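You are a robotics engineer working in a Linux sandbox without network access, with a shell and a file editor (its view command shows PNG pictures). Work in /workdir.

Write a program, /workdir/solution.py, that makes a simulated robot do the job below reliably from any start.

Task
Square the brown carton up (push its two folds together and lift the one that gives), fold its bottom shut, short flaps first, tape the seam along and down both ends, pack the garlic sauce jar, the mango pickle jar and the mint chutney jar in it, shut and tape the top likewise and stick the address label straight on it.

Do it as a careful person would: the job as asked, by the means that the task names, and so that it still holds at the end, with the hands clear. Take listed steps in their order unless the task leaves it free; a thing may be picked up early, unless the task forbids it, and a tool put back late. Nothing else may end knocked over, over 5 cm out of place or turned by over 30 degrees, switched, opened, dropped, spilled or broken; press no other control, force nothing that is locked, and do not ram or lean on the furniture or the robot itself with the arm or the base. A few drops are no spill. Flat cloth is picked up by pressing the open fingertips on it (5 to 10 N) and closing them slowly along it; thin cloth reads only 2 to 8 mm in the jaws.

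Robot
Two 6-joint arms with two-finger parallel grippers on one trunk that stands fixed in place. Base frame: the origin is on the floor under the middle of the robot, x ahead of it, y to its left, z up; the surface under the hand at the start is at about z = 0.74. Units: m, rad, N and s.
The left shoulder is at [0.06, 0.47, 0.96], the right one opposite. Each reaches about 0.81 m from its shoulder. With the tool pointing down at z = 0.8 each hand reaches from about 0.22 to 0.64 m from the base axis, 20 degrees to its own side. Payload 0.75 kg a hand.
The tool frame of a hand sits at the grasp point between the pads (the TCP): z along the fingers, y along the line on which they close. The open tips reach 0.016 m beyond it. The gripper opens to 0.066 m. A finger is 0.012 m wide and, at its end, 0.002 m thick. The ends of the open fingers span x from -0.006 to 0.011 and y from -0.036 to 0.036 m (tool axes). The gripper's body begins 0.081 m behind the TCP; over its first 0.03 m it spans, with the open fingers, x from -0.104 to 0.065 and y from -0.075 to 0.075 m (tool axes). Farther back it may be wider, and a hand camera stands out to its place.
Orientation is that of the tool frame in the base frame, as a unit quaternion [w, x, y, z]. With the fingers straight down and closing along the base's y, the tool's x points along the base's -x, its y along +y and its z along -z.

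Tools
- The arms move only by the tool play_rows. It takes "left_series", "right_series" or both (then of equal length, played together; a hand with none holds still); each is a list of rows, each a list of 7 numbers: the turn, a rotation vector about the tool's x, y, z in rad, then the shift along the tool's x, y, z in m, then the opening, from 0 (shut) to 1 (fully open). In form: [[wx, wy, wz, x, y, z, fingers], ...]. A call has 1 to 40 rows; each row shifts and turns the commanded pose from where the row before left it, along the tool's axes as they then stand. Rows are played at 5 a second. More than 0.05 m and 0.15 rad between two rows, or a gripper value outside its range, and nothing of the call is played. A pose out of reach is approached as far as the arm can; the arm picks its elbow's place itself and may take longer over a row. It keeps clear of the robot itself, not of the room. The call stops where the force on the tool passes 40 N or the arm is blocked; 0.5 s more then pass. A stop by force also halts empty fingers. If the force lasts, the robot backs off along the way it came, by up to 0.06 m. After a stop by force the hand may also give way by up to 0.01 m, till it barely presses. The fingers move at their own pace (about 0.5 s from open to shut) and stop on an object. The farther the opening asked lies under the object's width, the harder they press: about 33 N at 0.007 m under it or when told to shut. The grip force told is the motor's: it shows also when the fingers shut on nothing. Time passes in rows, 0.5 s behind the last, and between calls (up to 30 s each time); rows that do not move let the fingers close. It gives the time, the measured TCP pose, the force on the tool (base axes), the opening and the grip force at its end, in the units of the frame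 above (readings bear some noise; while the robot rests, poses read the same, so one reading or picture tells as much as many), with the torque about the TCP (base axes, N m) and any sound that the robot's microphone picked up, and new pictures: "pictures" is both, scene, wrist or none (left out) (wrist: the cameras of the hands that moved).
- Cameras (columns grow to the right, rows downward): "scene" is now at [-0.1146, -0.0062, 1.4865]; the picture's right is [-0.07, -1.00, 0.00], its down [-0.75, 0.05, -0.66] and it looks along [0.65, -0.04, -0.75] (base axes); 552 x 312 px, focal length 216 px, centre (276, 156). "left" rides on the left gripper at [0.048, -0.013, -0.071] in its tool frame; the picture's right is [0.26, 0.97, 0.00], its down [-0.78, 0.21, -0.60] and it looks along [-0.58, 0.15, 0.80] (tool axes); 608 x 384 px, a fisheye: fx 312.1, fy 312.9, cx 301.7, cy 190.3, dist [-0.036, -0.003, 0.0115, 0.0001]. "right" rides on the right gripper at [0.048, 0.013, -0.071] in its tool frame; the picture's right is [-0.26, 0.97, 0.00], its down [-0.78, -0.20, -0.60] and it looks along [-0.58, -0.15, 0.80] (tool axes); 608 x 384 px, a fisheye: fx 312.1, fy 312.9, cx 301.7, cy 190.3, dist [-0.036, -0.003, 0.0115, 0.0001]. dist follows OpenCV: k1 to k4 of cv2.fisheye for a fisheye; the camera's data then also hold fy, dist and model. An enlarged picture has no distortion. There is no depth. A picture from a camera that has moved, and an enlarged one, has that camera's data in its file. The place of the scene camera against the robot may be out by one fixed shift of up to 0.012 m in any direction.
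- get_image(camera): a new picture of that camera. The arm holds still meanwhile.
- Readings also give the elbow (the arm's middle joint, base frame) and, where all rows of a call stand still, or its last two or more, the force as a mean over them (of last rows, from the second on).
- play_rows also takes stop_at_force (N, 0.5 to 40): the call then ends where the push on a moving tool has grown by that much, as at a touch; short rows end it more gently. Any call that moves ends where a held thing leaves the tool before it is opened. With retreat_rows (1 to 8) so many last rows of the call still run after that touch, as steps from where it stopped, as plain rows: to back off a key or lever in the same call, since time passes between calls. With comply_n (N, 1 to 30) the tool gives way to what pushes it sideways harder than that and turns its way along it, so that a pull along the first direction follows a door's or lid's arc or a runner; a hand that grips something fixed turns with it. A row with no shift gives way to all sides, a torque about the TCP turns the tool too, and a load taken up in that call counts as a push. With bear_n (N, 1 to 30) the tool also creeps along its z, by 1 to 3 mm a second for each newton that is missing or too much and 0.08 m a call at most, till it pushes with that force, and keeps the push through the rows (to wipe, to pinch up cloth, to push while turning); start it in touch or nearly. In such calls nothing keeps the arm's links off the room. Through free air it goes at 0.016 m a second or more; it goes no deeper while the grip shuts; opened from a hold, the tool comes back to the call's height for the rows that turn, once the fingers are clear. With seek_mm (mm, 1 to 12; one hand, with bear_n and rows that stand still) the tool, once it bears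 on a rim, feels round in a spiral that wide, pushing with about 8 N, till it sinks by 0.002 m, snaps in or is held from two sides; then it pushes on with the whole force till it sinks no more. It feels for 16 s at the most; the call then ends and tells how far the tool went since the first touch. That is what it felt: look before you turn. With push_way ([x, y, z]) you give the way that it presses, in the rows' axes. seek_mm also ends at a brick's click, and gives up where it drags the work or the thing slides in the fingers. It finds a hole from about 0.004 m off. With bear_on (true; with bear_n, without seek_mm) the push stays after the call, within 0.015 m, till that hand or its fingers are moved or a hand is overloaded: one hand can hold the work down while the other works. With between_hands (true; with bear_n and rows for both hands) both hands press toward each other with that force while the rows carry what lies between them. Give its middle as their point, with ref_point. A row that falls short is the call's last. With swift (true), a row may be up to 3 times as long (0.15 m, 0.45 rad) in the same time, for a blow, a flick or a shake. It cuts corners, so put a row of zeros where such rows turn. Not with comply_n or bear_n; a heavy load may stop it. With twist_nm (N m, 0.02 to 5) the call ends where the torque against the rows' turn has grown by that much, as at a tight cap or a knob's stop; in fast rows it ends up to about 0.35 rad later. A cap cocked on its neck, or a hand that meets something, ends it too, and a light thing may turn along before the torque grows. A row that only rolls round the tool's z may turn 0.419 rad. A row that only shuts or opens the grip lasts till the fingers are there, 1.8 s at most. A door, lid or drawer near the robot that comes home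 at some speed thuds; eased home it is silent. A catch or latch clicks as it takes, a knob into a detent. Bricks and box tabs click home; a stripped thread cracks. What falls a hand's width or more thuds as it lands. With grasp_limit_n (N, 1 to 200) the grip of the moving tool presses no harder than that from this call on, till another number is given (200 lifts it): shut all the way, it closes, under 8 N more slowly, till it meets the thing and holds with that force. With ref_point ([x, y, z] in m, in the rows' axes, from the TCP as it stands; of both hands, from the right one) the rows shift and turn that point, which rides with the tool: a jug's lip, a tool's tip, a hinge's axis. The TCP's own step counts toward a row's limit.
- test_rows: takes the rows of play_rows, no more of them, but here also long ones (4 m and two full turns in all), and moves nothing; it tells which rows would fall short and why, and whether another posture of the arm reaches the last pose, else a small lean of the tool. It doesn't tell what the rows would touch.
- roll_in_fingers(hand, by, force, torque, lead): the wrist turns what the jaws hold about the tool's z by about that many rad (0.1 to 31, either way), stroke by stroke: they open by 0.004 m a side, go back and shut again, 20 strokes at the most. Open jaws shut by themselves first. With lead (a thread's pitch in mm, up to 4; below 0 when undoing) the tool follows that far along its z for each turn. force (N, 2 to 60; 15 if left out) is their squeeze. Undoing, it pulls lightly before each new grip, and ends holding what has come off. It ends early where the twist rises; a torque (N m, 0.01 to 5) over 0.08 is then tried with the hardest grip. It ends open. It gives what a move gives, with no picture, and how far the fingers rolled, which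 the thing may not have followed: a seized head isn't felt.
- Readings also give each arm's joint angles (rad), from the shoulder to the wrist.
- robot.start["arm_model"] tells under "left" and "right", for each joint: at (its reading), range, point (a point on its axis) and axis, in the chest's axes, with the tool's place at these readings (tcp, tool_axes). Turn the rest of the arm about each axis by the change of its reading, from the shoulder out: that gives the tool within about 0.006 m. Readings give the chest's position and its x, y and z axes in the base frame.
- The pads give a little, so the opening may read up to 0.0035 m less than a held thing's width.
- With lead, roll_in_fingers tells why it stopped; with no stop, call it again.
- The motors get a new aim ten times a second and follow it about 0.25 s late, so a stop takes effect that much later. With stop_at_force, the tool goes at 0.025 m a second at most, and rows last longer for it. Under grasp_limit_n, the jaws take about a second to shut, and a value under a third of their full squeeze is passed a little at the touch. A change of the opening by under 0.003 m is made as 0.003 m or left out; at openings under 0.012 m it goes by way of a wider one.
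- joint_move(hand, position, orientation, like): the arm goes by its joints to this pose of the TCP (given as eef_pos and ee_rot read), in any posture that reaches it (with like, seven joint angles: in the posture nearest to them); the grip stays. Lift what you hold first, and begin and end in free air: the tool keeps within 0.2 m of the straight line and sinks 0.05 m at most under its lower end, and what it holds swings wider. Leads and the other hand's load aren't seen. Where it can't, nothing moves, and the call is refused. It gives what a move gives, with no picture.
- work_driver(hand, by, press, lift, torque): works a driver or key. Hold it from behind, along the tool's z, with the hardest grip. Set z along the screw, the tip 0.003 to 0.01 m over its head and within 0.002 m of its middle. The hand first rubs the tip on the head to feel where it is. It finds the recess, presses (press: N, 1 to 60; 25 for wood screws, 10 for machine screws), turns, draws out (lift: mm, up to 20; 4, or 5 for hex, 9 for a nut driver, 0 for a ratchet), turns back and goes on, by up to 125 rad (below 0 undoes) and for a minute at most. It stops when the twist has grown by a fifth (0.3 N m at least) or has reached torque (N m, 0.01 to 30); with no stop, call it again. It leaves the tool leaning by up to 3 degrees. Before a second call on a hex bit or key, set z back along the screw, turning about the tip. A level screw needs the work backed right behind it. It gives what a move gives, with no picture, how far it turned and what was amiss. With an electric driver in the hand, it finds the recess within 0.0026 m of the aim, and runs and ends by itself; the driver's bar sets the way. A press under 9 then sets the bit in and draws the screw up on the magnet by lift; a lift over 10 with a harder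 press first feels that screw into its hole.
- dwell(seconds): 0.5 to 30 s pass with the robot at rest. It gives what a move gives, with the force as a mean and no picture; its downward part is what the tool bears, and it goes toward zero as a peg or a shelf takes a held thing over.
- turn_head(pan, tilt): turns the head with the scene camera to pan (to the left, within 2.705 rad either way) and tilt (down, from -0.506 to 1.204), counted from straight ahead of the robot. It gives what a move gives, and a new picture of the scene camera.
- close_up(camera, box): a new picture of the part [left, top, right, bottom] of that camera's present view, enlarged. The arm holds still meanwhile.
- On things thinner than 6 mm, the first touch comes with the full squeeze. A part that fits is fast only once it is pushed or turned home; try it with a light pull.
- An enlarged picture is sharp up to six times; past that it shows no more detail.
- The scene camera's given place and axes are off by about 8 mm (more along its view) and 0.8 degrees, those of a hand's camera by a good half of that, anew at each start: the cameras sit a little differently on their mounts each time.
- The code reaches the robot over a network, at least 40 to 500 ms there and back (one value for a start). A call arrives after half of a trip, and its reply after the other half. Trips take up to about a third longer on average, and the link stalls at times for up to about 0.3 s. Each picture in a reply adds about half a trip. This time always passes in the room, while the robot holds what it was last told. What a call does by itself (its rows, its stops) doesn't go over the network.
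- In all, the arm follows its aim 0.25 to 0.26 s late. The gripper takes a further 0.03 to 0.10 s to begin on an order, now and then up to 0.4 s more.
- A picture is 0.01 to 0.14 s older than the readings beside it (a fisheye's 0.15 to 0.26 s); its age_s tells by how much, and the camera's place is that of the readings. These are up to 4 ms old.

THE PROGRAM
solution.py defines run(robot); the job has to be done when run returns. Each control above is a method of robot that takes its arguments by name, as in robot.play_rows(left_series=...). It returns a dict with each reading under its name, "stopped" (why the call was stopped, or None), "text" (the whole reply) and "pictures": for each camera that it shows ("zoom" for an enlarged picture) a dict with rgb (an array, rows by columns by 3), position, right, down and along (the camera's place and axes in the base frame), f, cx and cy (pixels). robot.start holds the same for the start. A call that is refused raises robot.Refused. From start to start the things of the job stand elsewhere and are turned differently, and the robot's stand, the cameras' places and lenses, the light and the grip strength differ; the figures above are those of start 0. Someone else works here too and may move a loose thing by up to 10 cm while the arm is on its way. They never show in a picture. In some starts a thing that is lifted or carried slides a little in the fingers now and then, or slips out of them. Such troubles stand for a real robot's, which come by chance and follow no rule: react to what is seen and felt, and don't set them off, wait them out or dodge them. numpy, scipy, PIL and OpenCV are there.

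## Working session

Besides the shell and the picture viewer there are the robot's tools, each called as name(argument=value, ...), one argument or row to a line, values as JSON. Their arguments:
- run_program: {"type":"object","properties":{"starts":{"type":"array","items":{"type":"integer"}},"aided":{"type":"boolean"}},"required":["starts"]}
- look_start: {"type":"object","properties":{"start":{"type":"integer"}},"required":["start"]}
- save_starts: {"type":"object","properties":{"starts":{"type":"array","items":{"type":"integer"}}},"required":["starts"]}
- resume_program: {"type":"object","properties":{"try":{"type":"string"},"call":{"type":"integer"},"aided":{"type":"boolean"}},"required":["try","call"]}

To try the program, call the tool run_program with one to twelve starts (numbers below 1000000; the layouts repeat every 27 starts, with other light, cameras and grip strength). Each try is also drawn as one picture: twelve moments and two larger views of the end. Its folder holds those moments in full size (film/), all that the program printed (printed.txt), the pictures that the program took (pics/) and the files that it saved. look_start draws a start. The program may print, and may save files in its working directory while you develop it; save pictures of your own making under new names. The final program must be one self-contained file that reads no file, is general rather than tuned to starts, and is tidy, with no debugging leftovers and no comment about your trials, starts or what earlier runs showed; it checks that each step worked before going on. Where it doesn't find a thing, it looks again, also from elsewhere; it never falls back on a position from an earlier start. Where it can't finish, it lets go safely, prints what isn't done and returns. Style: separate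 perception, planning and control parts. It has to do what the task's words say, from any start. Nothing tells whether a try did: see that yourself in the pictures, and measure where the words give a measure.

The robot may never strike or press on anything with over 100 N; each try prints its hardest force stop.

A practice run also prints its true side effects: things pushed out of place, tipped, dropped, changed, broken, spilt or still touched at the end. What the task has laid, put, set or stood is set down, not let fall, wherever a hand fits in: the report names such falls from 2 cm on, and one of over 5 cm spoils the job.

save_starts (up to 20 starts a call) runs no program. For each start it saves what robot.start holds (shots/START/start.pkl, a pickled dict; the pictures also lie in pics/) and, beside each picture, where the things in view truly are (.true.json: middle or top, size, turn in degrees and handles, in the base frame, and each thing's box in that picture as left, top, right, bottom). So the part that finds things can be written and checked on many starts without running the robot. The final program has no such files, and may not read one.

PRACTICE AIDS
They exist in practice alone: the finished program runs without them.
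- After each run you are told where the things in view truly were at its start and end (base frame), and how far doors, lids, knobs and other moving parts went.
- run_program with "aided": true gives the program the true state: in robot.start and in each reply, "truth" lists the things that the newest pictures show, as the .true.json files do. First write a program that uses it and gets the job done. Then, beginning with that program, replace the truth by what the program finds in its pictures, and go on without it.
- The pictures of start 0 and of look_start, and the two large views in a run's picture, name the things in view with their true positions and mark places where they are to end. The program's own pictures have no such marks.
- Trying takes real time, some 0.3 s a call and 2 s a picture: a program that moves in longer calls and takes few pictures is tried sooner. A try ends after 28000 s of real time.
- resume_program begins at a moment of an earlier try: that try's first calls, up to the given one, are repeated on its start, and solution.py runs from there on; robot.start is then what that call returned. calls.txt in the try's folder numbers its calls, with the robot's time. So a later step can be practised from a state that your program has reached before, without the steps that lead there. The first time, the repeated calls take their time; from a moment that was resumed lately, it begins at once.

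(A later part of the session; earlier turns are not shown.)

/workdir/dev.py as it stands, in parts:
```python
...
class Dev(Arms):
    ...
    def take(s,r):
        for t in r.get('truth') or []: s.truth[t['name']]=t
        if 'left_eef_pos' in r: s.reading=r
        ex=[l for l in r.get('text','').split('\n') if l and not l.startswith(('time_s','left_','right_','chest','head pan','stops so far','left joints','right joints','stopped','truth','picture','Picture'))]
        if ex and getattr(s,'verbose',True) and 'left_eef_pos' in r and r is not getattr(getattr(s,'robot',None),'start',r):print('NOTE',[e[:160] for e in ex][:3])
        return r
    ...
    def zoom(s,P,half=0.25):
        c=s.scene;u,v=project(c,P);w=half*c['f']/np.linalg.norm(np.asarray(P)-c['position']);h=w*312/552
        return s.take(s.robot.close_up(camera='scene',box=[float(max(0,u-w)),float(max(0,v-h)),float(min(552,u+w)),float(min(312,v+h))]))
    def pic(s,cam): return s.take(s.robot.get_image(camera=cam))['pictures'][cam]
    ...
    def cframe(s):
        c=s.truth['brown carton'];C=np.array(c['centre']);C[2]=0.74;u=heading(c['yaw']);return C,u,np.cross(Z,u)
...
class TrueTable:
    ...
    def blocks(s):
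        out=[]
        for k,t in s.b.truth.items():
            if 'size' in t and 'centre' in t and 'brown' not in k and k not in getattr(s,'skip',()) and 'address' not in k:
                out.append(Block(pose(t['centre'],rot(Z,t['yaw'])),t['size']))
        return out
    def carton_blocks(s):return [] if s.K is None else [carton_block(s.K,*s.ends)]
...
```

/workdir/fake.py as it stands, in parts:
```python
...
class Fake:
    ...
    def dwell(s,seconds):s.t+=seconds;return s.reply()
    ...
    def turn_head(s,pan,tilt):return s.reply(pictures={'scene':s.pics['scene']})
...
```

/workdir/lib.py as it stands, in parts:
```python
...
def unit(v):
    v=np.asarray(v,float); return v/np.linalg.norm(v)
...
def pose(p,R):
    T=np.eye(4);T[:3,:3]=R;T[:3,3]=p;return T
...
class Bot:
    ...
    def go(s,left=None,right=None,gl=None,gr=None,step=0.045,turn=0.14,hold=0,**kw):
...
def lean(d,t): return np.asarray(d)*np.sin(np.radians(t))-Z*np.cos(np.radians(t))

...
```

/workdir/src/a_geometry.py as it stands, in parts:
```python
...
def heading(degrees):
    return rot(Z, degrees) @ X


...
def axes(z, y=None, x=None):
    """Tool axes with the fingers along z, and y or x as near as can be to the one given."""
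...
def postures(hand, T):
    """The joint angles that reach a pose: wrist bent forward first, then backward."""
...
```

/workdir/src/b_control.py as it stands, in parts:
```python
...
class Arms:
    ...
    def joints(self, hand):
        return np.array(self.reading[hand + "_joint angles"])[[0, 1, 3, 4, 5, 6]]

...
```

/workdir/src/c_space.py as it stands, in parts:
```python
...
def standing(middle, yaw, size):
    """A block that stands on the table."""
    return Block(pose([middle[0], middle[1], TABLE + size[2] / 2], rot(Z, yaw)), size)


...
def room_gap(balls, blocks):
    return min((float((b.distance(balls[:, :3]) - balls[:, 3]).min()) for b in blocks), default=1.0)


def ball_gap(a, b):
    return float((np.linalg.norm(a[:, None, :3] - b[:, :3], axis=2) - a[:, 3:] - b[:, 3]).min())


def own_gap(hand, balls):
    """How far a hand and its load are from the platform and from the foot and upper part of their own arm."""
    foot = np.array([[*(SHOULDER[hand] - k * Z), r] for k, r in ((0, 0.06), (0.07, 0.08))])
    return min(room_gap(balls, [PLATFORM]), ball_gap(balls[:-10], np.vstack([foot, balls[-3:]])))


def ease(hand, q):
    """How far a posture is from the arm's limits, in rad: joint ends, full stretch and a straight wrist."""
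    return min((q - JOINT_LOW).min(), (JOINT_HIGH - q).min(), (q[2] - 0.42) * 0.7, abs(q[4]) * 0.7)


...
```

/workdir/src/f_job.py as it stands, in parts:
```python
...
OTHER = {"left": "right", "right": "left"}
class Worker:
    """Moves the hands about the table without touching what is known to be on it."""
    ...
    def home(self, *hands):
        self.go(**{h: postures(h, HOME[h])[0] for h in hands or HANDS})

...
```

View /workdir/tmp/m.png

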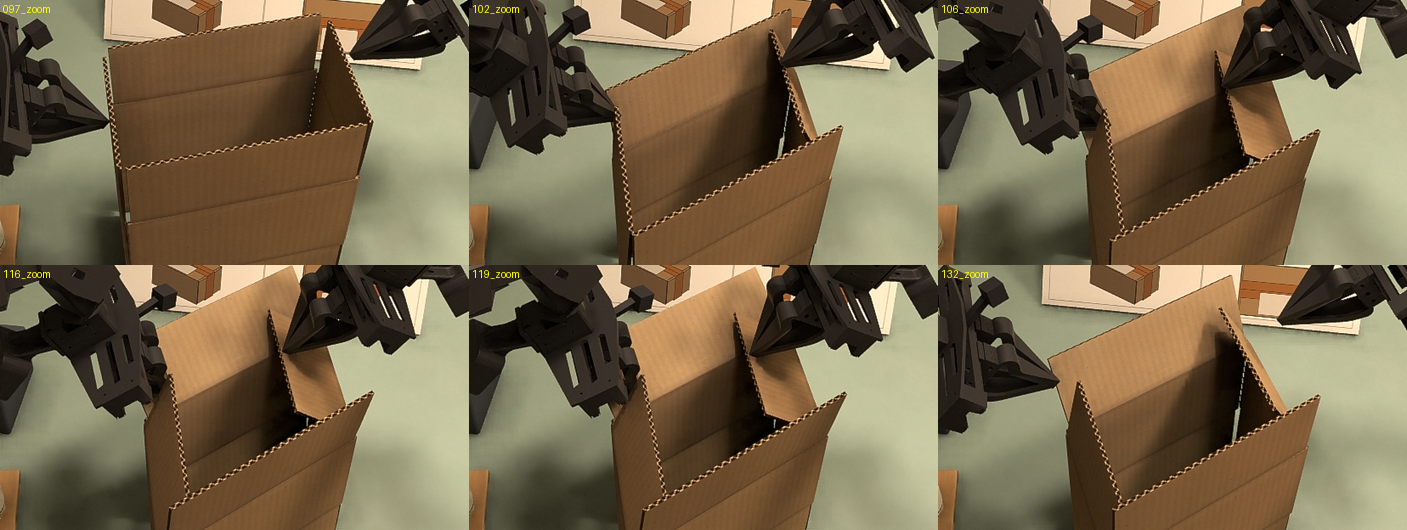

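```bash
cd /workdir
python - <<'E'
import cv2,numpy as np,json
ims=[cv2.resize(cv2.imread(f'shots/{n}/pics/000_scene.png')[20:290,90:490],(280,189),interpolation=cv2.INTER_AREA) for n in range(27)]
ims+= [np.zeros_like(ims[0])]*3
cv2.imwrite('tmp/m.png',np.vstack([np.hstack(ims[i*5:i*5+5]) for i in range(6)]))
th={}
for c in('left','right','scene'):
    for t in json.load(open(f'shots/0/pics/000_{c}.true.json'))['things']:th[t['name']]=t
for k,t in th.items():
    if 'brown' in k and ('left' in k or k=='brown carton' or 'front bottom' in k or 'back' in k):print(t)
E
```

```text
{'name': 'brown carton', 'centre': [0.442, -0.068, 0.742], 'size': [0.21, 0.101, 0.004], 'yaw': -69.0, 'tilt': 0, 'foot_top_z': [0.74, 0.743]}
{'name': 'brown carton left bottom flap', 'centre': [0.353, -0.066, 0.748], 'handles': [[0.336, -0.097, 0.749]], 'moves': 'turns', 'axis': [0.37, -0.93, 0.03], 'pivot': [0.386, -0.053, 0.748], 'now': 0.0, 'shut_open': [90.0, 0.0], 'box': [263, 178, 301, 204]}
{'name': 'brown carton front bottom flap', 'centre': [0.362, -0.1, 0.742], 'handles': [[0.324, -0.078, 0.742]], 'moves': 'turns', 'axis': [-0.37, 0.93, 0.0], 'pivot': [0.395, -0.087, 0.742], 'now': 0.0, 'shut_open': [90.0, 0.0], 'box': [263, 179, 316, 206]}
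{'name': 'brown carton left wall', 'centre': [0.429, -0.036, 0.748], 'moves': 'turns', 'axis': [-0.93, -0.37, 0.0], 'pivot': [0.455, -0.101, 0.749], 'now': 2.0, 'shut_open': [90.0, 0.0], 'box': [253, 162, 293, 190]}
{'name': 'brown carton left top flap', 'centre': [0.506, -0.006, 0.748], 'handles': [[0.532, 0.004, 0.748]], 'moves': 'turns', 'axis': [-0.37, 0.93, -0.03], 'pivot': [0.473, -0.019, 0.748], 'now': 0.0, 'shut_open': [90.0, 0.0], 'box': [248, 151, 282, 173]}
{'name': 'brown carton back bottom flap', 'centre': [0.413, -0.23, 0.751], 'handles': [[0.4, -0.272, 0.751]], 'moves': 'turns', 'axis': [0.37, -0.93, 0.0], 'pivot': [0.446, -0.217, 0.751], 'now': 0.0, 'shut_open': [90.0, 0.0], 'box': [294, 162, 344, 191]}
{'name': 'brown carton back wall', 'centre': [0.493, -0.199, 0.751], 'moves': 'turns', 'axis': [-0.93, -0.37, 0.0], 'pivot': [0.532, -0.296, 0.749], 'now': 178.0, 'shut_open': [90.0, 0.0], 'box': [282, 146, 335, 178]}
{'name': 'brown carton back top flap', 'centre': [0.574, -0.167, 0.751], 'handles': [[0.599, -0.157, 0.751]], 'moves': 'turns', 'axis': [-0.37, 0.93, 0.0], 'pivot': [0.541, -0.18, 0.751], 'now': 0.0, 'shut_open': [90.0, 0.0], 'box': [276, 137, 321, 160]}
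```

View /workdir/tmp/m.png

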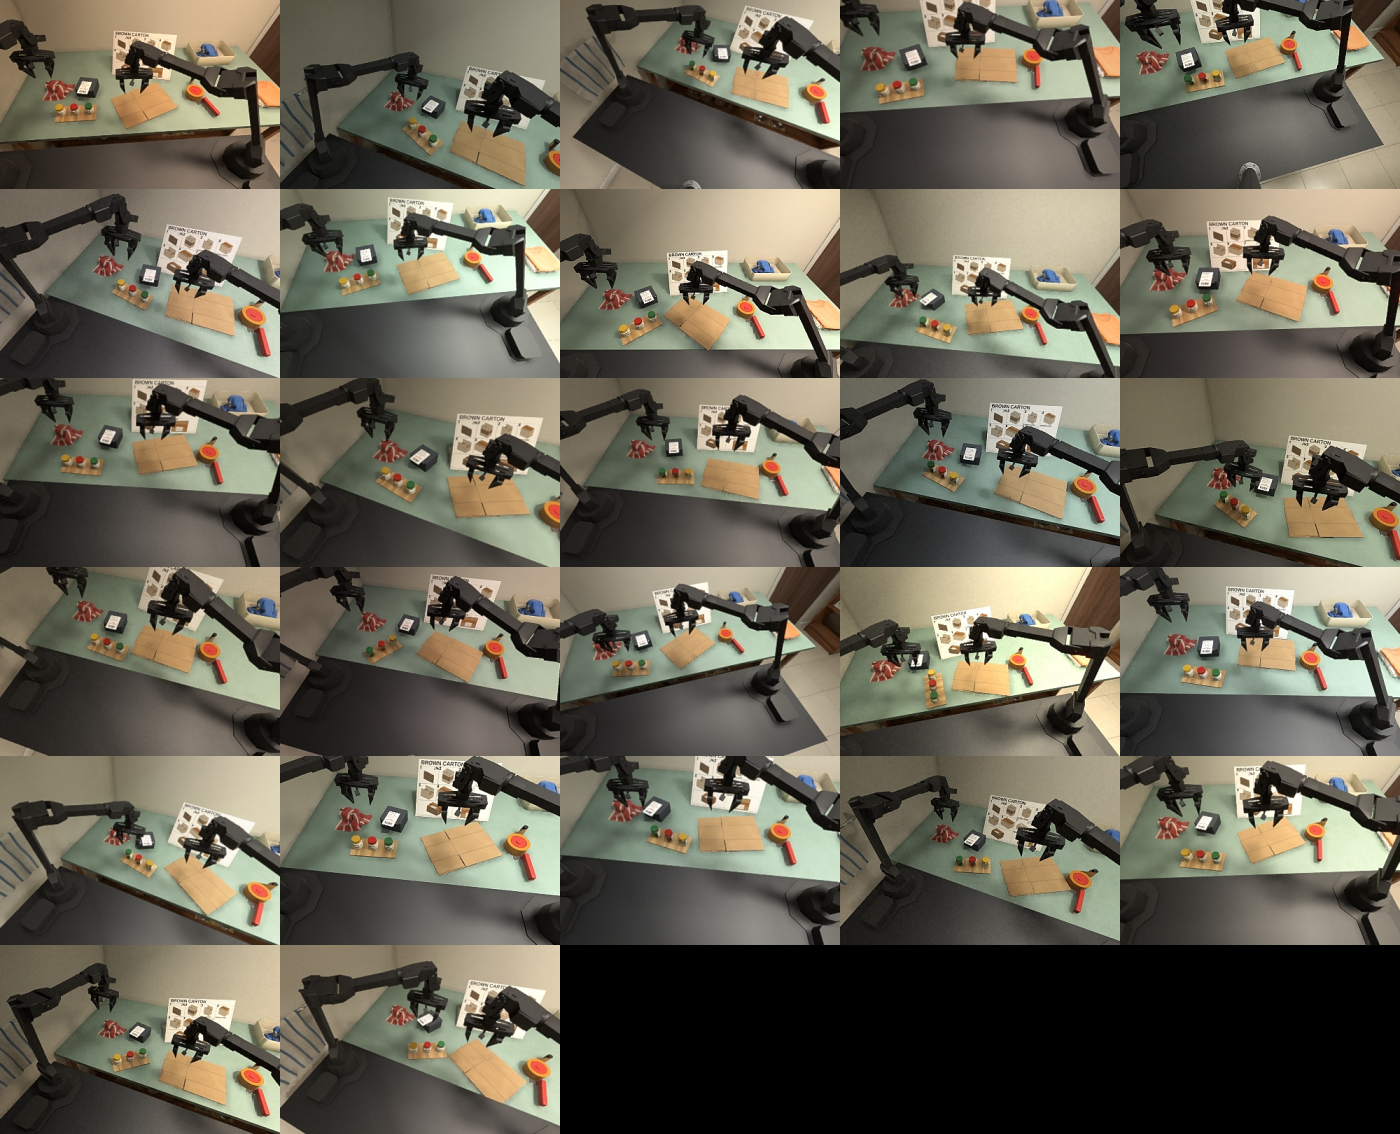

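```bash
cd /workdir; python - <<'E'
import json,pickle
for n in range(0,27,4):
    th={}
    for c in('left','right','scene'):
        for t in json.load(open(f'shots/{n}/pics/000_{c}.true.json'))['things']:th[t['name']]=t
    s=pickle.load(open(f'shots/{n}/start.pkl','rb'))
    print(n,th['brown carton']['foot_top_z'],s['chest position'] if 'chest position' in s else [k for k in s if 'chest' in k],{c:(round(p['f'],1),p.get('fy'),p['cx'],p['cy'],p['rgb'].shape) for c,p in s['pictures'].items()})
print({k:(v if k!='rgb' else 0) for k,v in s['pictures']['left'].items()})
E
cat lib.py | sed -n '/^def project/,/^def topview/p'
cat > solution.py <<'E'
import sys
sys.path.insert(0,'/workdir')
from dev import *
def run(robot):
    b=Dev(robot);tab=TrueTable(b);w=Worker(b,tab)
    C,u,a=b.cframe();P=C+0.07*u
    M={}
    for h in HANDS:
        c=robot.start['pictures'][h];M[h]=np.linalg.inv(b.pose(h))@pose(c['position'],np.column_stack([c['right'],c['down'],c['along']]))
    if 'carton leaflet' not in b.truth:b.truth['carton leaflet']=dict(centre=[0.85,P[1],0.87],size=[0.2,0.7,0.27],yaw=0)
    tab.carton_blocks=lambda:[standing(P,0,[0.5,0.7,0.08])]
    w.home();data=[]
    b.take(robot.turn_head(pan=float(np.arctan2(P[1],P[0]+0.1)),tilt=0.9));b.scene=b.reading['pictures']['scene']
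    data.append(('scene',None,b.scene));data.append(('scene',None,b.zoom(P,0.36)['pictures']['zoom']))
    rng=np.random.default_rng(1)
    for h in HANDS:
        qs=[];other=w.balls(OTHER[h])
        while len(qs)<150:
            d=rot(Z,rng.uniform(0,360))@lean(X,rng.uniform(0,55));pos=P-d*rng.uniform(0.22,0.36)
            al=unit(d+rng.normal(size=3)*0.1);R=rot(al,rng.uniform(0,360))@axes(al,x=X+0.01*Y)
            for q in postures(h,pose(pos,R)@np.linalg.inv(M[h])):
                if ease(h,q)>0.1:
                    balls=w.balls(h,q,1)
                    if min(room_gap(balls,tab.blocks()+tab.carton_blocks()),own_gap(h,balls),ball_gap(balls,other))>0.045:qs.append(q)
        qs=np.array(qs);pick=[0];W=np.array([3,3,2,1,1.5,0.6])
        while len(pick)<12:pick.append(int(np.argmax(np.linalg.norm((qs[:,None]-qs[pick])*W,axis=2).min(1))))
        left=[qs[i] for i in pick]
        while left:
            q=left.pop(int(np.argmin([np.abs(x-b.arm[h].aim).sum() for x in left])))
            w.go(**{h:q});b.take(robot.dwell(seconds=0.5));data.append((h,b.joints(h),b.pic(h),b.pose(h),b.arm[h].way.copy()))
        w.home(h)
    pickle.dump(dict(data=data,truth=b.truth,model=robot.start['arm_model']),open('cal.pkl','wb'))
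E
for n in 0 3 12; do python fake.py $n | tail -1; done
```

```text
0 [0.74, 0.743] [-0.0, -0.0, 0.96] {'scene': (215.9, None, 276.0, 156.0, (312, 552, 3)), 'right': (312.1, 312.9, 301.7, 190.3, (384, 608, 3)), 'left': (312.1, 312.9, 301.7, 190.3, (384, 608, 3))}
4 [0.74, 0.743] [0.0001, 0.0001, 0.96] {'scene': (190.7, None, 276.0, 156.0, (312, 552, 3)), 'right': (312.1, 312.9, 301.7, 190.3, (384, 608, 3)), 'left': (312.1, 312.9, 301.7, 190.3, (384, 608, 3))}
8 [0.74, 0.743] [0.0001, -0.0, 0.96] {'scene': (199.5, None, 276.0, 156.0, (312, 552, 3)), 'right': (312.1, 312.9, 301.7, 190.3, (384, 608, 3)), 'left': (312.1, 312.9, 301.7, 190.3, (384, 608, 3))}
12 [0.74, 0.743] [0.0, -0.0, 0.9599] {'scene': (193.8, None, 276.0, 156.0, (312, 552, 3)), 'right': (312.1, 312.9, 301.7, 190.3, (384, 608, 3)), 'left': (312.1, 312.9, 301.7, 190.3, (384, 608, 3))}
16 [0.74, 0.743] [0.0, 0.0, 0.9601] {'scene': (193.9, None, 276.0, 156.0, (312, 552, 3)), 'right': (312.1, 312.9, 301.7, 190.3, (384, 608, 3)), 'left': (312.1, 312.9, 301.7, 190.3, (384, 608, 3))}
def project(cam,P):
    P=np.asarray(P,float)-np.asarray(cam['position'])
    x,y,z=P@np.asarray(cam['right']),P@np.asarray(cam['down']),P@np.asarray(cam['along'])
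    if cam.get('model')=='fisheye':
        r=np.hypot(x,y)+1e-12;t=np.arctan2(r,z);k=cam['dist']
        s=t*(1+k[0]*t**2+k[1]*t**4+k[2]*t**6+k[3]*t**8)/r
        return np.stack([cam['cx']+cam['f']*x*s,cam['cy']+cam['fy']*y*s],-1)
    return np.stack([cam['cx']+cam['f']*x/z,cam['cy']+cam['f']*y/z],-1)
def ray(cam,uv):
    uv=np.asarray(uv,float)
    x=(uv[...,0]-cam['cx'])/cam['f'];y=(uv[...,1]-cam['cy'])/cam.get('fy',cam['f']);z=np.ones_like(x)
    if cam.get('model')=='fisheye':
        d=np.hypot(x,y)+1e-12;t=d.copy();k=cam['dist']
        for _ in range(8):t=d/(1+k[0]*t**2+k[1]*t**4+k[2]*t**6+k[3]*t**8)
        x,y,z=x/d*np.sin(t),y/d*np.sin(t),np.cos(t)
    v=x[...,None]*np.asarray(cam['right'])+y[...,None]*np.asarray(cam['down'])+z[...,None]*np.asarray(cam['along'])
    return v/np.linalg.norm(v,axis=-1,keepdims=True)
def hit(cam,uv,z):
    v=ray(cam,uv);p=np.asarray(cam['position'])
    return p+v*((z-p[2])/v[...,2])[...,None]
def loadpic(f):
    import json,cv2
    c=json.load(open(f[:-4]+'.json'));c['rgb']=cv2.imread(f)[...,::-1].copy();return c
def topview(cam,z,x0,x1,y0,y1,res,grid=None):
dry run ok: t=142 calls=57
dry run ok: t=124 calls=55
dry run ok: t=142 calls=57Traceback (most recent call last):
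  File "<stdin>", line 7, in <module>
KeyError: 'brown carton'
```

run_program(
  starts=[0,3,12],
  aided=true,
)

```text
start 0: the program ran to its end; ended at 142 s after 81 calls; force stops 0; side effects: none; picture: runs/044_start0/film.png
truly, at the start (base frame, m): brown carton middle [0.442, -0.068, 0.742], turned -69.0 degrees; garlic sauce jar middle [0.42, 0.348, 0.782], turned -90.0 degrees; brown carton inside top [0.401, -0.085, 0.813], turned -69.0 degrees; mango pickle jar middle [0.42, 0.268, 0.782], turned -90.0 degrees; mint chutney jar middle [0.42, 0.188, 0.782], turned -90.0 degrees; address label middle [0.56, 0.224, 0.815], turned -101.0 degrees; brown carton left bottom flap middle [0.353, -0.066, 0.748], turned to 0.0 degrees (shut 90.0, open 0.0); brown carton front bottom flap middle [0.362, -0.1, 0.742], turned to 0.0 degrees (shut 90.0, open 0.0); brown carton left wall middle [0.429, -0.036, 0.748], turned to 2.0 degrees (shut 90.0, open 0.0); brown carton left top flap middle [0.506, -0.006, 0.748], turned to 0.0 degrees (shut 90.0, open 0.0); brown carton front top flap middle [0.523, -0.037, 0.742], turned to 0.0 degrees (shut 90.0, open 0.0); brown carton back bottom flap middle [0.413, -0.23, 0.751], turned to 0.0 degrees (shut 90.0, open 0.0); brown carton back wall middle [0.493, -0.199, 0.751], turned to 178.0 degrees (shut 90.0, open 0.0); preserves board middle [0.42, 0.268, 0.744], turned -90.0 degrees; brown carton back top flap middle [0.574, -0.167, 0.751], turned to 0.0 degrees (shut 90.0, open 0.0); label feeder middle [0.592, 0.217, 0.777], turned -101.0 degrees
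truly, at the end (base frame, m): brown carton middle [0.442, -0.068, 0.742], turned -69.0 degrees; garlic sauce jar middle [0.42, 0.348, 0.782], turned -90.0 degrees; brown carton inside top [0.401, -0.085, 0.813], turned -69.0 degrees; mango pickle jar middle [0.42, 0.268, 0.782], turned -90.0 degrees; mint chutney jar middle [0.42, 0.188, 0.782], turned -90.0 degrees; address label middle [0.56, 0.224, 0.815], turned -101.0 degrees; preserves board middle [0.42, 0.268, 0.744], turned -90.0 degrees; red tape gun middle [0.477, -0.486, 0.769], turned 16.0 degrees; brown carton back bottom flap middle [0.413, -0.23, 0.751], turned to 0.0 degrees (shut 90.0, open 0.0)
truly, parts that move: brown carton left bottom flap turns from 90 (shut) to 0 (open) degrees: 0 at the start, 0 to 0 on the way, 0 at the end; brown carton front bottom flap turns from 90 (shut) to 0 (open) degrees: 0 at the start, 0 to 0 on the way, 0 at the end; brown carton left wall turns from 90 (shut) to 0 (open) degrees: 2 at the start, 2 to 2 on the way, 2 at the end; brown carton left top flap turns from 90 (shut) to 0 (open) degrees: 0 at the start, 0 to 0 on the way, 0 at the end; brown carton front top flap turns from 90 (shut) to 0 (open) degrees: 0 at the start, 0 to 0 on the way, 0 at the end; brown carton back bottom flap turns from 90 (shut) to 0 (open) degrees: 0 at the start, 0 to 0 on the way, 0 at the end; brown carton back wall turns from 90 (shut) to 0 (open) degrees: 178 at the start, 178 to 178 on the way, 178 at the end; brown carton back top flap turns from 90 (shut) to 0 (open) degrees: 0 at the start, 0 to 0 on the way, 0 at the end

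start 3: the program ran to its end; ended at 149 s after 80 calls; force stops 0; side effects: none; picture: runs/044_start3/film.png
truly, at the start (base frame, m): brown carton middle [0.486, -0.062, 0.742], turned -97.0 degrees; garlic sauce jar middle [0.313, 0.416, 0.782], turned -81.0 degrees; brown carton inside top [0.442, -0.056, 0.813], turned -97.0 degrees; mango pickle jar middle [0.325, 0.337, 0.782], turned -81.0 degrees; mint chutney jar middle [0.337, 0.257, 0.782], turned -81.0 degrees; address label middle [0.492, 0.272, 0.815], turned -69.0 degrees; brown carton left bottom flap middle [0.409, -0.017, 0.748], turned to 0.0 degrees (shut 90.0, open 0.0); brown carton front bottom flap middle [0.401, -0.051, 0.742], turned to 0.0 degrees (shut 90.0, open 0.0); brown carton left wall middle [0.491, -0.027, 0.748], turned to 2.0 degrees (shut 90.0, open 0.0); brown carton back bottom flap middle [0.382, -0.19, 0.751], turned to 0.0 degrees (shut 90.0, open 0.0); label feeder middle [0.523, 0.284, 0.777], turned -69.0 degrees; brown carton back wall middle [0.468, -0.201, 0.751], turned to 178.0 degrees (shut 90.0, open 0.0); brown carton left top flap middle [0.573, -0.038, 0.748], turned to 0.0 degrees (shut 90.0, open 0.0); preserves board middle [0.325, 0.337, 0.744], turned -81.0 degrees; brown carton front top flap middle [0.572, -0.073, 0.742], turned to 0.0 degrees (shut 90.0, open 0.0); red napkin middle [0.578, 0.527, 0.755], its own corners [[0.609, 0.56, 0.741], [0.659, 0.51, 0.741], [0.622, 0.449, 0.741], [0.486, 0.602, 0.741]], 32% lying open
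truly, at the end (base frame, m): brown carton middle [0.486, -0.062, 0.742], turned -97.0 degrees; garlic sauce jar middle [0.313, 0.416, 0.782], turned -81.0 degrees; brown carton inside top [0.442, -0.056, 0.813], turned -97.0 degrees; mango pickle jar middle [0.325, 0.337, 0.782], turned -81.0 degrees; mint chutney jar middle [0.337, 0.257, 0.782], turned -81.0 degrees; address label middle [0.492, 0.272, 0.815], turned -69.0 degrees; preserves board middle [0.325, 0.337, 0.744], turned -81.0 degrees; red tape gun middle [0.438, -0.395, 0.769], turned -13.0 degrees; brown carton right bottom flap middle [0.382, -0.225, 0.744], turned to -0.0 degrees (shut 90.0, open 0.0); brown carton back bottom flap middle [0.382, -0.19, 0.751], turned to 0.0 degrees (shut 90.0, open 0.0); label feeder middle [0.523, 0.284, 0.777], turned -69.0 degrees
truly, parts that move: brown carton left bottom flap turns from 90 (shut) to 0 (open) degrees: 0 at the start, 0 to 0 on the way, 0 at the end; brown carton front bottom flap turns from 90 (shut) to 0 (open) degrees: 0 at the start, 0 to 0 on the way, 0 at the end; brown carton left wall turns from 90 (shut) to 0 (open) degrees: 2 at the start, 2 to 2 on the way, 2 at the end; brown carton back bottom flap turns from 90 (shut) to 0 (open) degrees: 0 at the start, 0 to 0 on the way, 0 at the end; brown carton back wall turns from 90 (shut) to 0 (open) degrees: 178 at the start, 178 to 178 on the way, 178 at the end; brown carton left top flap turns from 90 (shut) to 0 (open) degrees: 0 at the start, 0 to 0 on the way, 0 at the end; brown carton front top flap turns from 90 (shut) to 0 (open) degrees: 0 at the start, 0 to 0 on the way, 0 at the end; brown carton right bottom flap turns from 90 (shut) to 0 (open) degrees: -0 at the start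, -0 to -0 on the way, -0 at the end

start 12: the program ran to its end; ended at 160 s after 83 calls; force stops 0; side effects: none; picture: runs/044_start12/film.png
truly, at the start (base frame, m): brown carton middle [0.401, -0.124, 0.742], turned -99.0 degrees; garlic sauce jar middle [0.355, 0.079, 0.782], turned 95.0 degrees; brown carton inside top [0.357, -0.117, 0.813], turned -99.0 degrees; mango pickle jar middle [0.348, 0.158, 0.782], turned 95.0 degrees; mint chutney jar middle [0.341, 0.238, 0.782], turned 95.0 degrees; address label middle [0.542, 0.203, 0.815], turned -77.0 degrees; preserves board middle [0.348, 0.158, 0.744], turned 95.0 degrees; brown carton left bottom flap middle [0.325, -0.077, 0.748], turned to 0.0 degrees (shut 90.0, open 0.0); brown carton front bottom flap middle [0.316, -0.111, 0.742], turned to 0.0 degrees (shut 90.0, open 0.0); brown carton left wall middle [0.407, -0.09, 0.748], turned to 2.0 degrees (shut 90.0, open 0.0); label feeder middle [0.574, 0.21, 0.777], turned -77.0 degrees; brown carton back bottom flap middle [0.294, -0.249, 0.751], turned to 0.0 degrees (shut 90.0, open 0.0); brown carton left top flap middle [0.488, -0.103, 0.748], turned to 0.0 degrees (shut 90.0, open 0.0); brown carton back wall middle [0.379, -0.263, 0.751], turned to 178.0 degrees (shut 90.0, open 0.0); brown carton front top flap middle [0.486, -0.138, 0.742], turned to 0.0 degrees (shut 90.0, open 0.0); brown carton back top flap middle [0.464, -0.276, 0.751], turned to 0.0 degrees (shut 90.0, open 0.0)
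truly, at the end (base frame, m): garlic sauce jar middle [0.355, 0.079, 0.782], turned 95.0 degrees; brown carton inside top [0.357, -0.117, 0.813], turned -99.0 degrees; mango pickle jar middle [0.348, 0.158, 0.782], turned 95.0 degrees; mint chutney jar middle [0.341, 0.238, 0.782], turned 95.0 degrees; address label middle [0.542, 0.203, 0.815], turned -77.0 degrees; brown carton right bottom flap middle [0.292, -0.284, 0.744], turned to -0.0 degrees (shut 90.0, open 0.0); red tape gun middle [0.427, -0.457, 0.769], turned 7.0 degrees; brown carton back bottom flap middle [0.294, -0.249, 0.751], turned to 0.0 degrees (shut 90.0, open 0.0); brown carton back wall middle [0.379, -0.263, 0.751], turned to 178.0 degrees (shut 90.0, open 0.0); brown carton back top flap middle [0.464, -0.276, 0.751], turned to 0.0 degrees (shut 90.0, open 0.0); preserves board middle [0.348, 0.158, 0.744], turned 95.0 degrees
truly, parts that move: brown carton left bottom flap turns from 90 (shut) to 0 (open) degrees: 0 at the start, 0 to 0 on the way, 0 at the end; brown carton front bottom flap turns from 90 (shut) to 0 (open) degrees: 0 at the start, 0 to 0 on the way, 0 at the end; brown carton left wall turns from 90 (shut) to 0 (open) degrees: 2 at the start, 2 to 2 on the way, 2 at the end; brown carton back bottom flap turns from 90 (shut) to 0 (open) degrees: 0 at the start, 0 to 0 on the way, 0 at the end; brown carton left top flap turns from 90 (shut) to 0 (open) degrees: 0 at the start, 0 to 0 on the way, 0 at the end; brown carton back wall turns from 90 (shut) to 0 (open) degrees: 178 at the start, 178 to 178 on the way, 178 at the end; brown carton front top flap turns from 90 (shut) to 0 (open) degrees: 0 at the start, 0 to 0 on the way, 0 at the end; brown carton back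 top flap turns from 90 (shut) to 0 (open) degrees: 0 at the start, 0 to 0 on the way, 0 at the end
```

```bash
cd /workdir; cat > src/e_see.py <<'E'
from d_plan import *

# ======================================================================
# Perception: pictures
# ======================================================================


class View:
    """A picture and the camera that took it."""

    def __init__(self, picture, T=None):
        self.rgb = np.asarray(picture["rgb"])
        self.given = pose(picture["position"], Rotation.from_matrix(
            np.column_stack([picture["right"], picture["down"], picture["along"]])).as_matrix())
        self.T = self.given if T is None else T
        self.f = np.array([picture["f"], picture.get("fy") or picture["f"]])
        self.centre = np.array([picture["cx"], picture["cy"]]) - 0.5
        self.dist = picture["dist"] if picture.get("model") == "fisheye" else None
        self.log = np.log(cv2.GaussianBlur(self.rgb.astype(np.float32), (0, 0), 0.7) + 6)

    def _bend(self, t):
        k, s = self.dist, t * t
        return 1 + s * (k[0] + s * (k[1] + s * (k[2] + s * k[3])))

    def project(self, points, T=None):
        T = self.T if T is None else T
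        p = (np.asarray(points, float) - T[:3, 3]) @ T[:3, :3]
        if self.dist is None:
            return self.centre + self.f * p[..., :2] / np.maximum(p[..., 2:], 1e-3)
        r = np.linalg.norm(p[..., :2], axis=-1, keepdims=True) + 1e-12
        t = np.arctan2(r, p[..., 2:])
        return self.centre + self.f * p[..., :2] * t * self._bend(np.minimum(t, 1.5)) / r

    def rays(self, pixels):
        v = (np.asarray(pixels, float) - self.centre) / self.f
        z = np.ones_like(v[..., :1])
        if self.dist is not None:
            t = d = np.linalg.norm(v, axis=-1, keepdims=True) + 1e-12
            for _ in range(6):
                t = d / self._bend(t)
            v, z = v / d * np.sin(t), np.cos(t)
        return np.concatenate([v, z], -1) @ self.T[:3, :3].T

    def on_level(self, pixels, height):
        v = self.rays(pixels)
        return self.T[:3, 3] + v * (height - self.T[2, 3]) / np.minimum(v[..., 2:], -1e-3)

    def inside(self, pixels, margin=2):
        return ((pixels >= margin) & (pixels < np.array(self.rgb.shape[1::-1]) - 1 - margin)).all(axis=-1)

    def sample(self, image, pixels):
        grid = pixels.astype(np.float32)
        return cv2.remap(image, grid[..., 0], grid[..., 1], cv2.INTER_LINEAR, borderMode=cv2.BORDER_CONSTANT)
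E
cat > tmp/t1.py <<'E'
import sys;sys.path.insert(0,'/workdir')
from dev import *
from e_see import *
d=pickle.load(open('runs/044_start0/cal.pkl','rb'))
ims=[x[2]['rgb'] for x in d['data'][2:]]
m=np.vstack([np.hstack([cv2.resize(i,(228,144),interpolation=cv2.INTER_AREA) for i in ims[k*6:k*6+6]]) for k in range(4)])
v=View(d['data'][1][2]);c=d['truth']['brown carton'];u=heading(c['yaw']);a=np.cross(Z,u);C=np.array(c['centre'])+0.07*u;C[2]=0.75
def rect(v):
    g=np.mgrid[0.15:-0.15:-0.00059,-0.2:0.2:0.00059]
    return v.sample(v.rgb,v.project(C+g[0][...,None]*a+g[1][...,None]*u))
best=min(d['data'][2:],key=lambda x:x[2]['along'][2])
r=np.hstack([rect(v),rect(View(best[2]))]);r=np.pad(r,((0,0),(0,m.shape[1]-r.shape[1]),(0,0)))
cv2.imwrite('tmp/m.png',np.vstack([m,r])[...,::-1])
E
python tmp/t1.py
```

```text
(no output)
```

View /workdir/tmp/m.png

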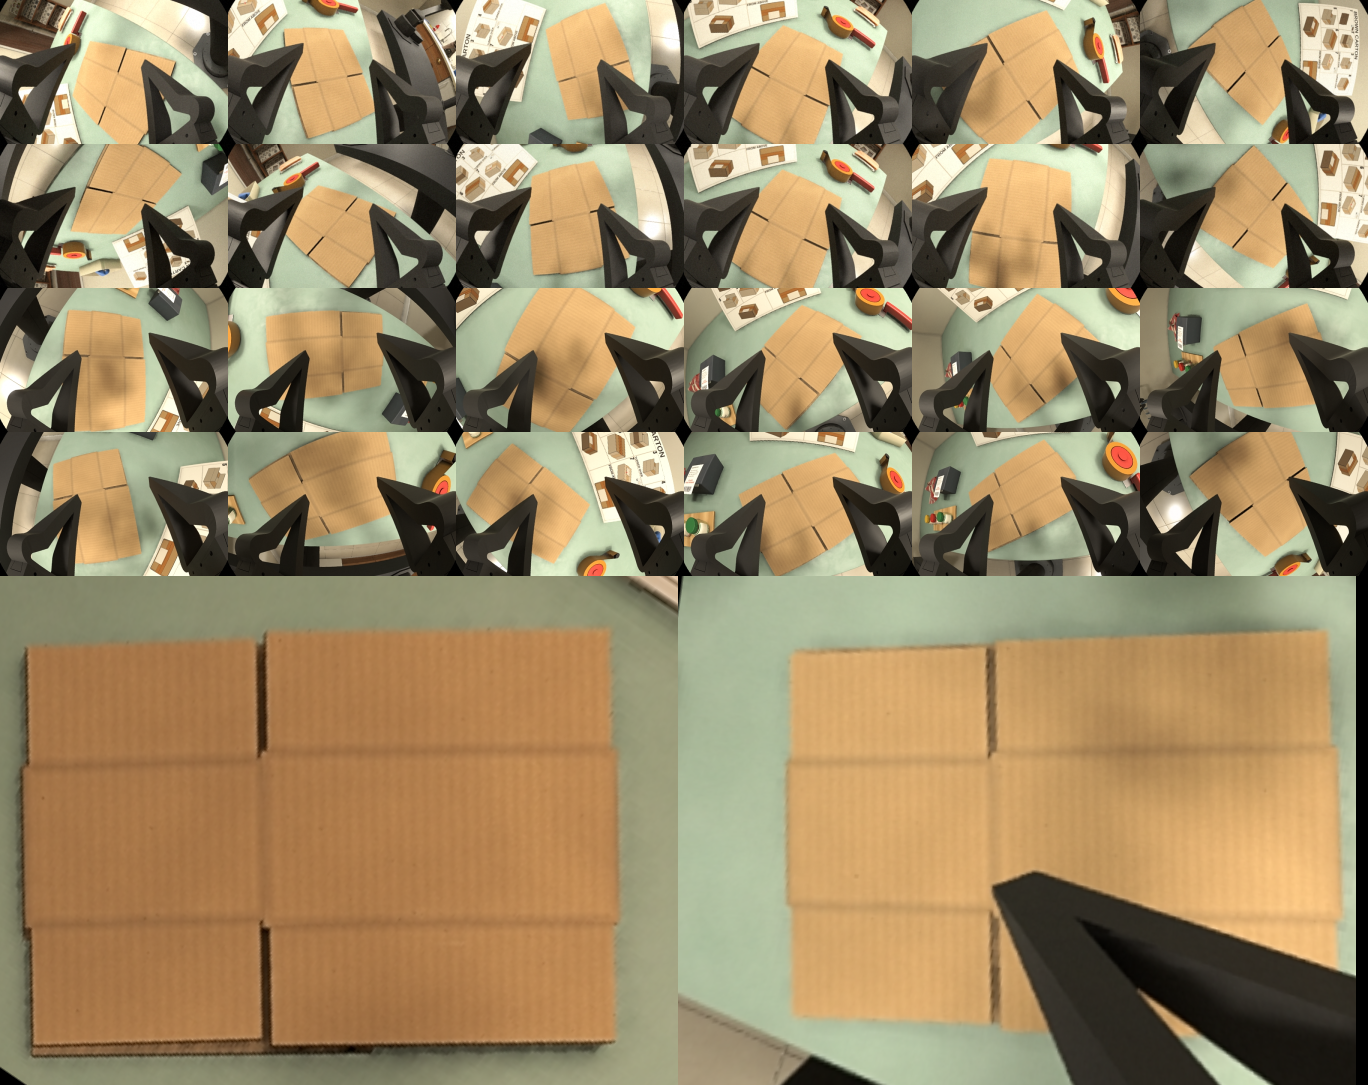

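```bash
cd /workdir; cat > tmp/t2.py <<'E'
import sys,json;sys.path.insert(0,'/workdir')
from dev import *
from e_see import *
def truth(n):
    th={}
    for c in('left','right','scene'):
        for t in json.load(open(f'shots/{n}/pics/000_{c}.true.json'))['things']:th[t['name']]=t
    return th
for n in range(27):
    s=pickle.load(open(f'shots/{n}/start.pkl','rb'));th=truth(n)
    if 'brown carton' not in th:continue
    c=th['brown carton'];u=heading(c['yaw']);a=np.cross(Z,u);C=np.array(c['centre'])+0.07*u
    out=[]
    for cam in('scene','right','left'):
        v=View(s['pictures'][cam]);g=np.mgrid[-0.1:0.1:0.01,-0.15:0.15:0.01]
        px=v.project(C+g[0][...,None]*a+g[1][...,None]*u);L=v.sample(v.log,px)[v.inside(px)];L=L[L[:,1]>4.1]
        A=v.log.reshape(-1,3);A=A[A[:,1]>4.2];rg=A[:,0]-A[:,1];gb=A[:,1]-A[:,2]
        t=A[(rg<np.percentile(rg,12))&(gb>-0.05)]
        f=lambda L:'%5.2f %5.2f %3d'%(np.median(L[:,0]-L[:,1]),np.median(L[:,1]-L[:,2]),np.exp(np.median(L[:,1]))) if len(L)>20 else ' '*15
        out.append(f(t)+' | '+f(L))
    print('%2d'%n,' || '.join(out))
E
python tmp/t2.py
```

```text
 0 -0.01  0.23 138 |  0.31  0.46 157 || -0.09  0.20 150 |  0.24  0.42 162 || -0.10  0.20 145 |  0.23  0.40 187
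 1 -0.15  0.13 117 |  0.18  0.36 135 || -0.09  0.16 134 |  0.23  0.38 174 || -0.15  0.13 134 |  0.18  0.34 184
 2 -0.09  0.13 185 |  0.22  0.36 174 || -0.07  0.14 157 |  0.25  0.36 171 || -0.13  0.15 141 |  0.20  0.34 205
 3 -0.08  0.16 117 |  0.25  0.37 159 || -0.10  0.14 144 |  0.23  0.35 181 || -0.14  0.14 132 |  0.18  0.32 185
 4 -0.12  0.17 137 |  0.20  0.39 167 || -0.07  0.18 165 |  0.25  0.41 160 || -0.15  0.15 134 |  0.16  0.34 188
 5 -0.09  0.10 138 |  0.23  0.31 171 || -0.11  0.10 169 |  0.21  0.31 193 || -0.10  0.10 146 |  0.06  0.28 244
 6 -0.15  0.14 146 |  0.17  0.34 189 || -0.14  0.10 154 |  0.18  0.32 194 || -0.16  0.12 146 |  0.11  0.29 212
 7 -0.08  0.16 132 |  0.25  0.39 154 || -0.04  0.18 144 |  0.29  0.43 154 || -0.01  0.22 127 |  0.31  0.43 169
 8 -0.11  0.15 159 |  0.21  0.37 176 || -0.10  0.16 166 |  0.22  0.38 170 || -0.09  0.18 147 |  0.22  0.36 204
 9 -0.06  0.16 126 |  0.27  0.38 168 || -0.12  0.12 149 |  0.20  0.34 168 || -0.08  0.19 138 |  0.24  0.39 185
10 -0.09  0.17 119 |  0.25  0.39 147 || -0.11  0.17 148 |  0.22  0.40 167 || -0.13  0.20 140 |  0.20  0.41 176
11 -0.09  0.17 117 |  0.24  0.40 144 || -0.06  0.18 108 |  0.28  0.42 133 || -0.15  0.12 133 |  0.18  0.31 178
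12 -0.08  0.15 133 |  0.24  0.39 153 || -0.09  0.20 123 |  0.24  0.43 161 || -0.08  0.22 132 |  0.24  0.42 195
13 -0.15  0.09 128 |  0.17  0.29 159 || -0.21  0.03 168 |  0.12  0.24 193 || -0.17  0.09 138 |  0.16  0.28 200
14 -0.10  0.18 138 |  0.22  0.41 144 || -0.09  0.18 168 |  0.22  0.40 181 || -0.11  0.20 133 |  0.21  0.40 183
15 -0.07  0.19 119 |  0.25  0.41 147 || -0.09  0.16 166 |  0.21  0.37 189 || -0.09  0.21 134 |  0.20  0.38 194
16 -0.06  0.13 116 |  0.27  0.37 136 || -0.13  0.11 120 |  0.21  0.35 145 || -0.06  0.16 128 |  0.25  0.37 169
17 -0.11  0.13 150 |  0.21  0.35 166 || -0.10  0.11 170 |  0.22  0.33 189 || -0.10  0.13 158 |  0.22  0.34 182
18 -0.10  0.21 139 |  0.22  0.43 195 || -0.11  0.18 157 |  0.20  0.41 179 || -0.11  0.21 148 |  0.22  0.42 202
19 -0.13  0.11 144 |  0.19  0.31 180 || -0.09  0.10 145 |  0.22  0.31 171 || -0.13  0.12 128 |  0.19  0.31 173
21 -0.12  0.15 144 |  0.21  0.35 178 || -0.15  0.11 179 |  0.17  0.33 190 || -0.15  0.13 124 |  0.17  0.32 162
22 -0.13  0.13 134 |  0.20  0.34 175 || -0.13  0.12 148 |  0.19  0.34 178 || -0.15  0.12 126 |  0.18  0.30 176
23 -0.11  0.16 149 |  0.21  0.40 143 || -0.12  0.16 171 |  0.20  0.39 168 || -0.09  0.19 109 |  0.25  0.39 143
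24 -0.09  0.18 146 |  0.22  0.39 190 || -0.17  0.12 163 |  0.10  0.31 202 || -0.10  0.20 145 |  0.16  0.36 221
25 -0.09  0.17 140 |  0.24  0.40 170 || -0.12  0.17 138 |  0.22  0.40 160 || -0.16  0.16 155 |  0.16  0.34 210
26 -0.08  0.15 158 |  0.23  0.37 178 || -0.09  0.14 172 |  0.18  0.33 215 || -0.07  0.15 159 |  0.15  0.29 216
```

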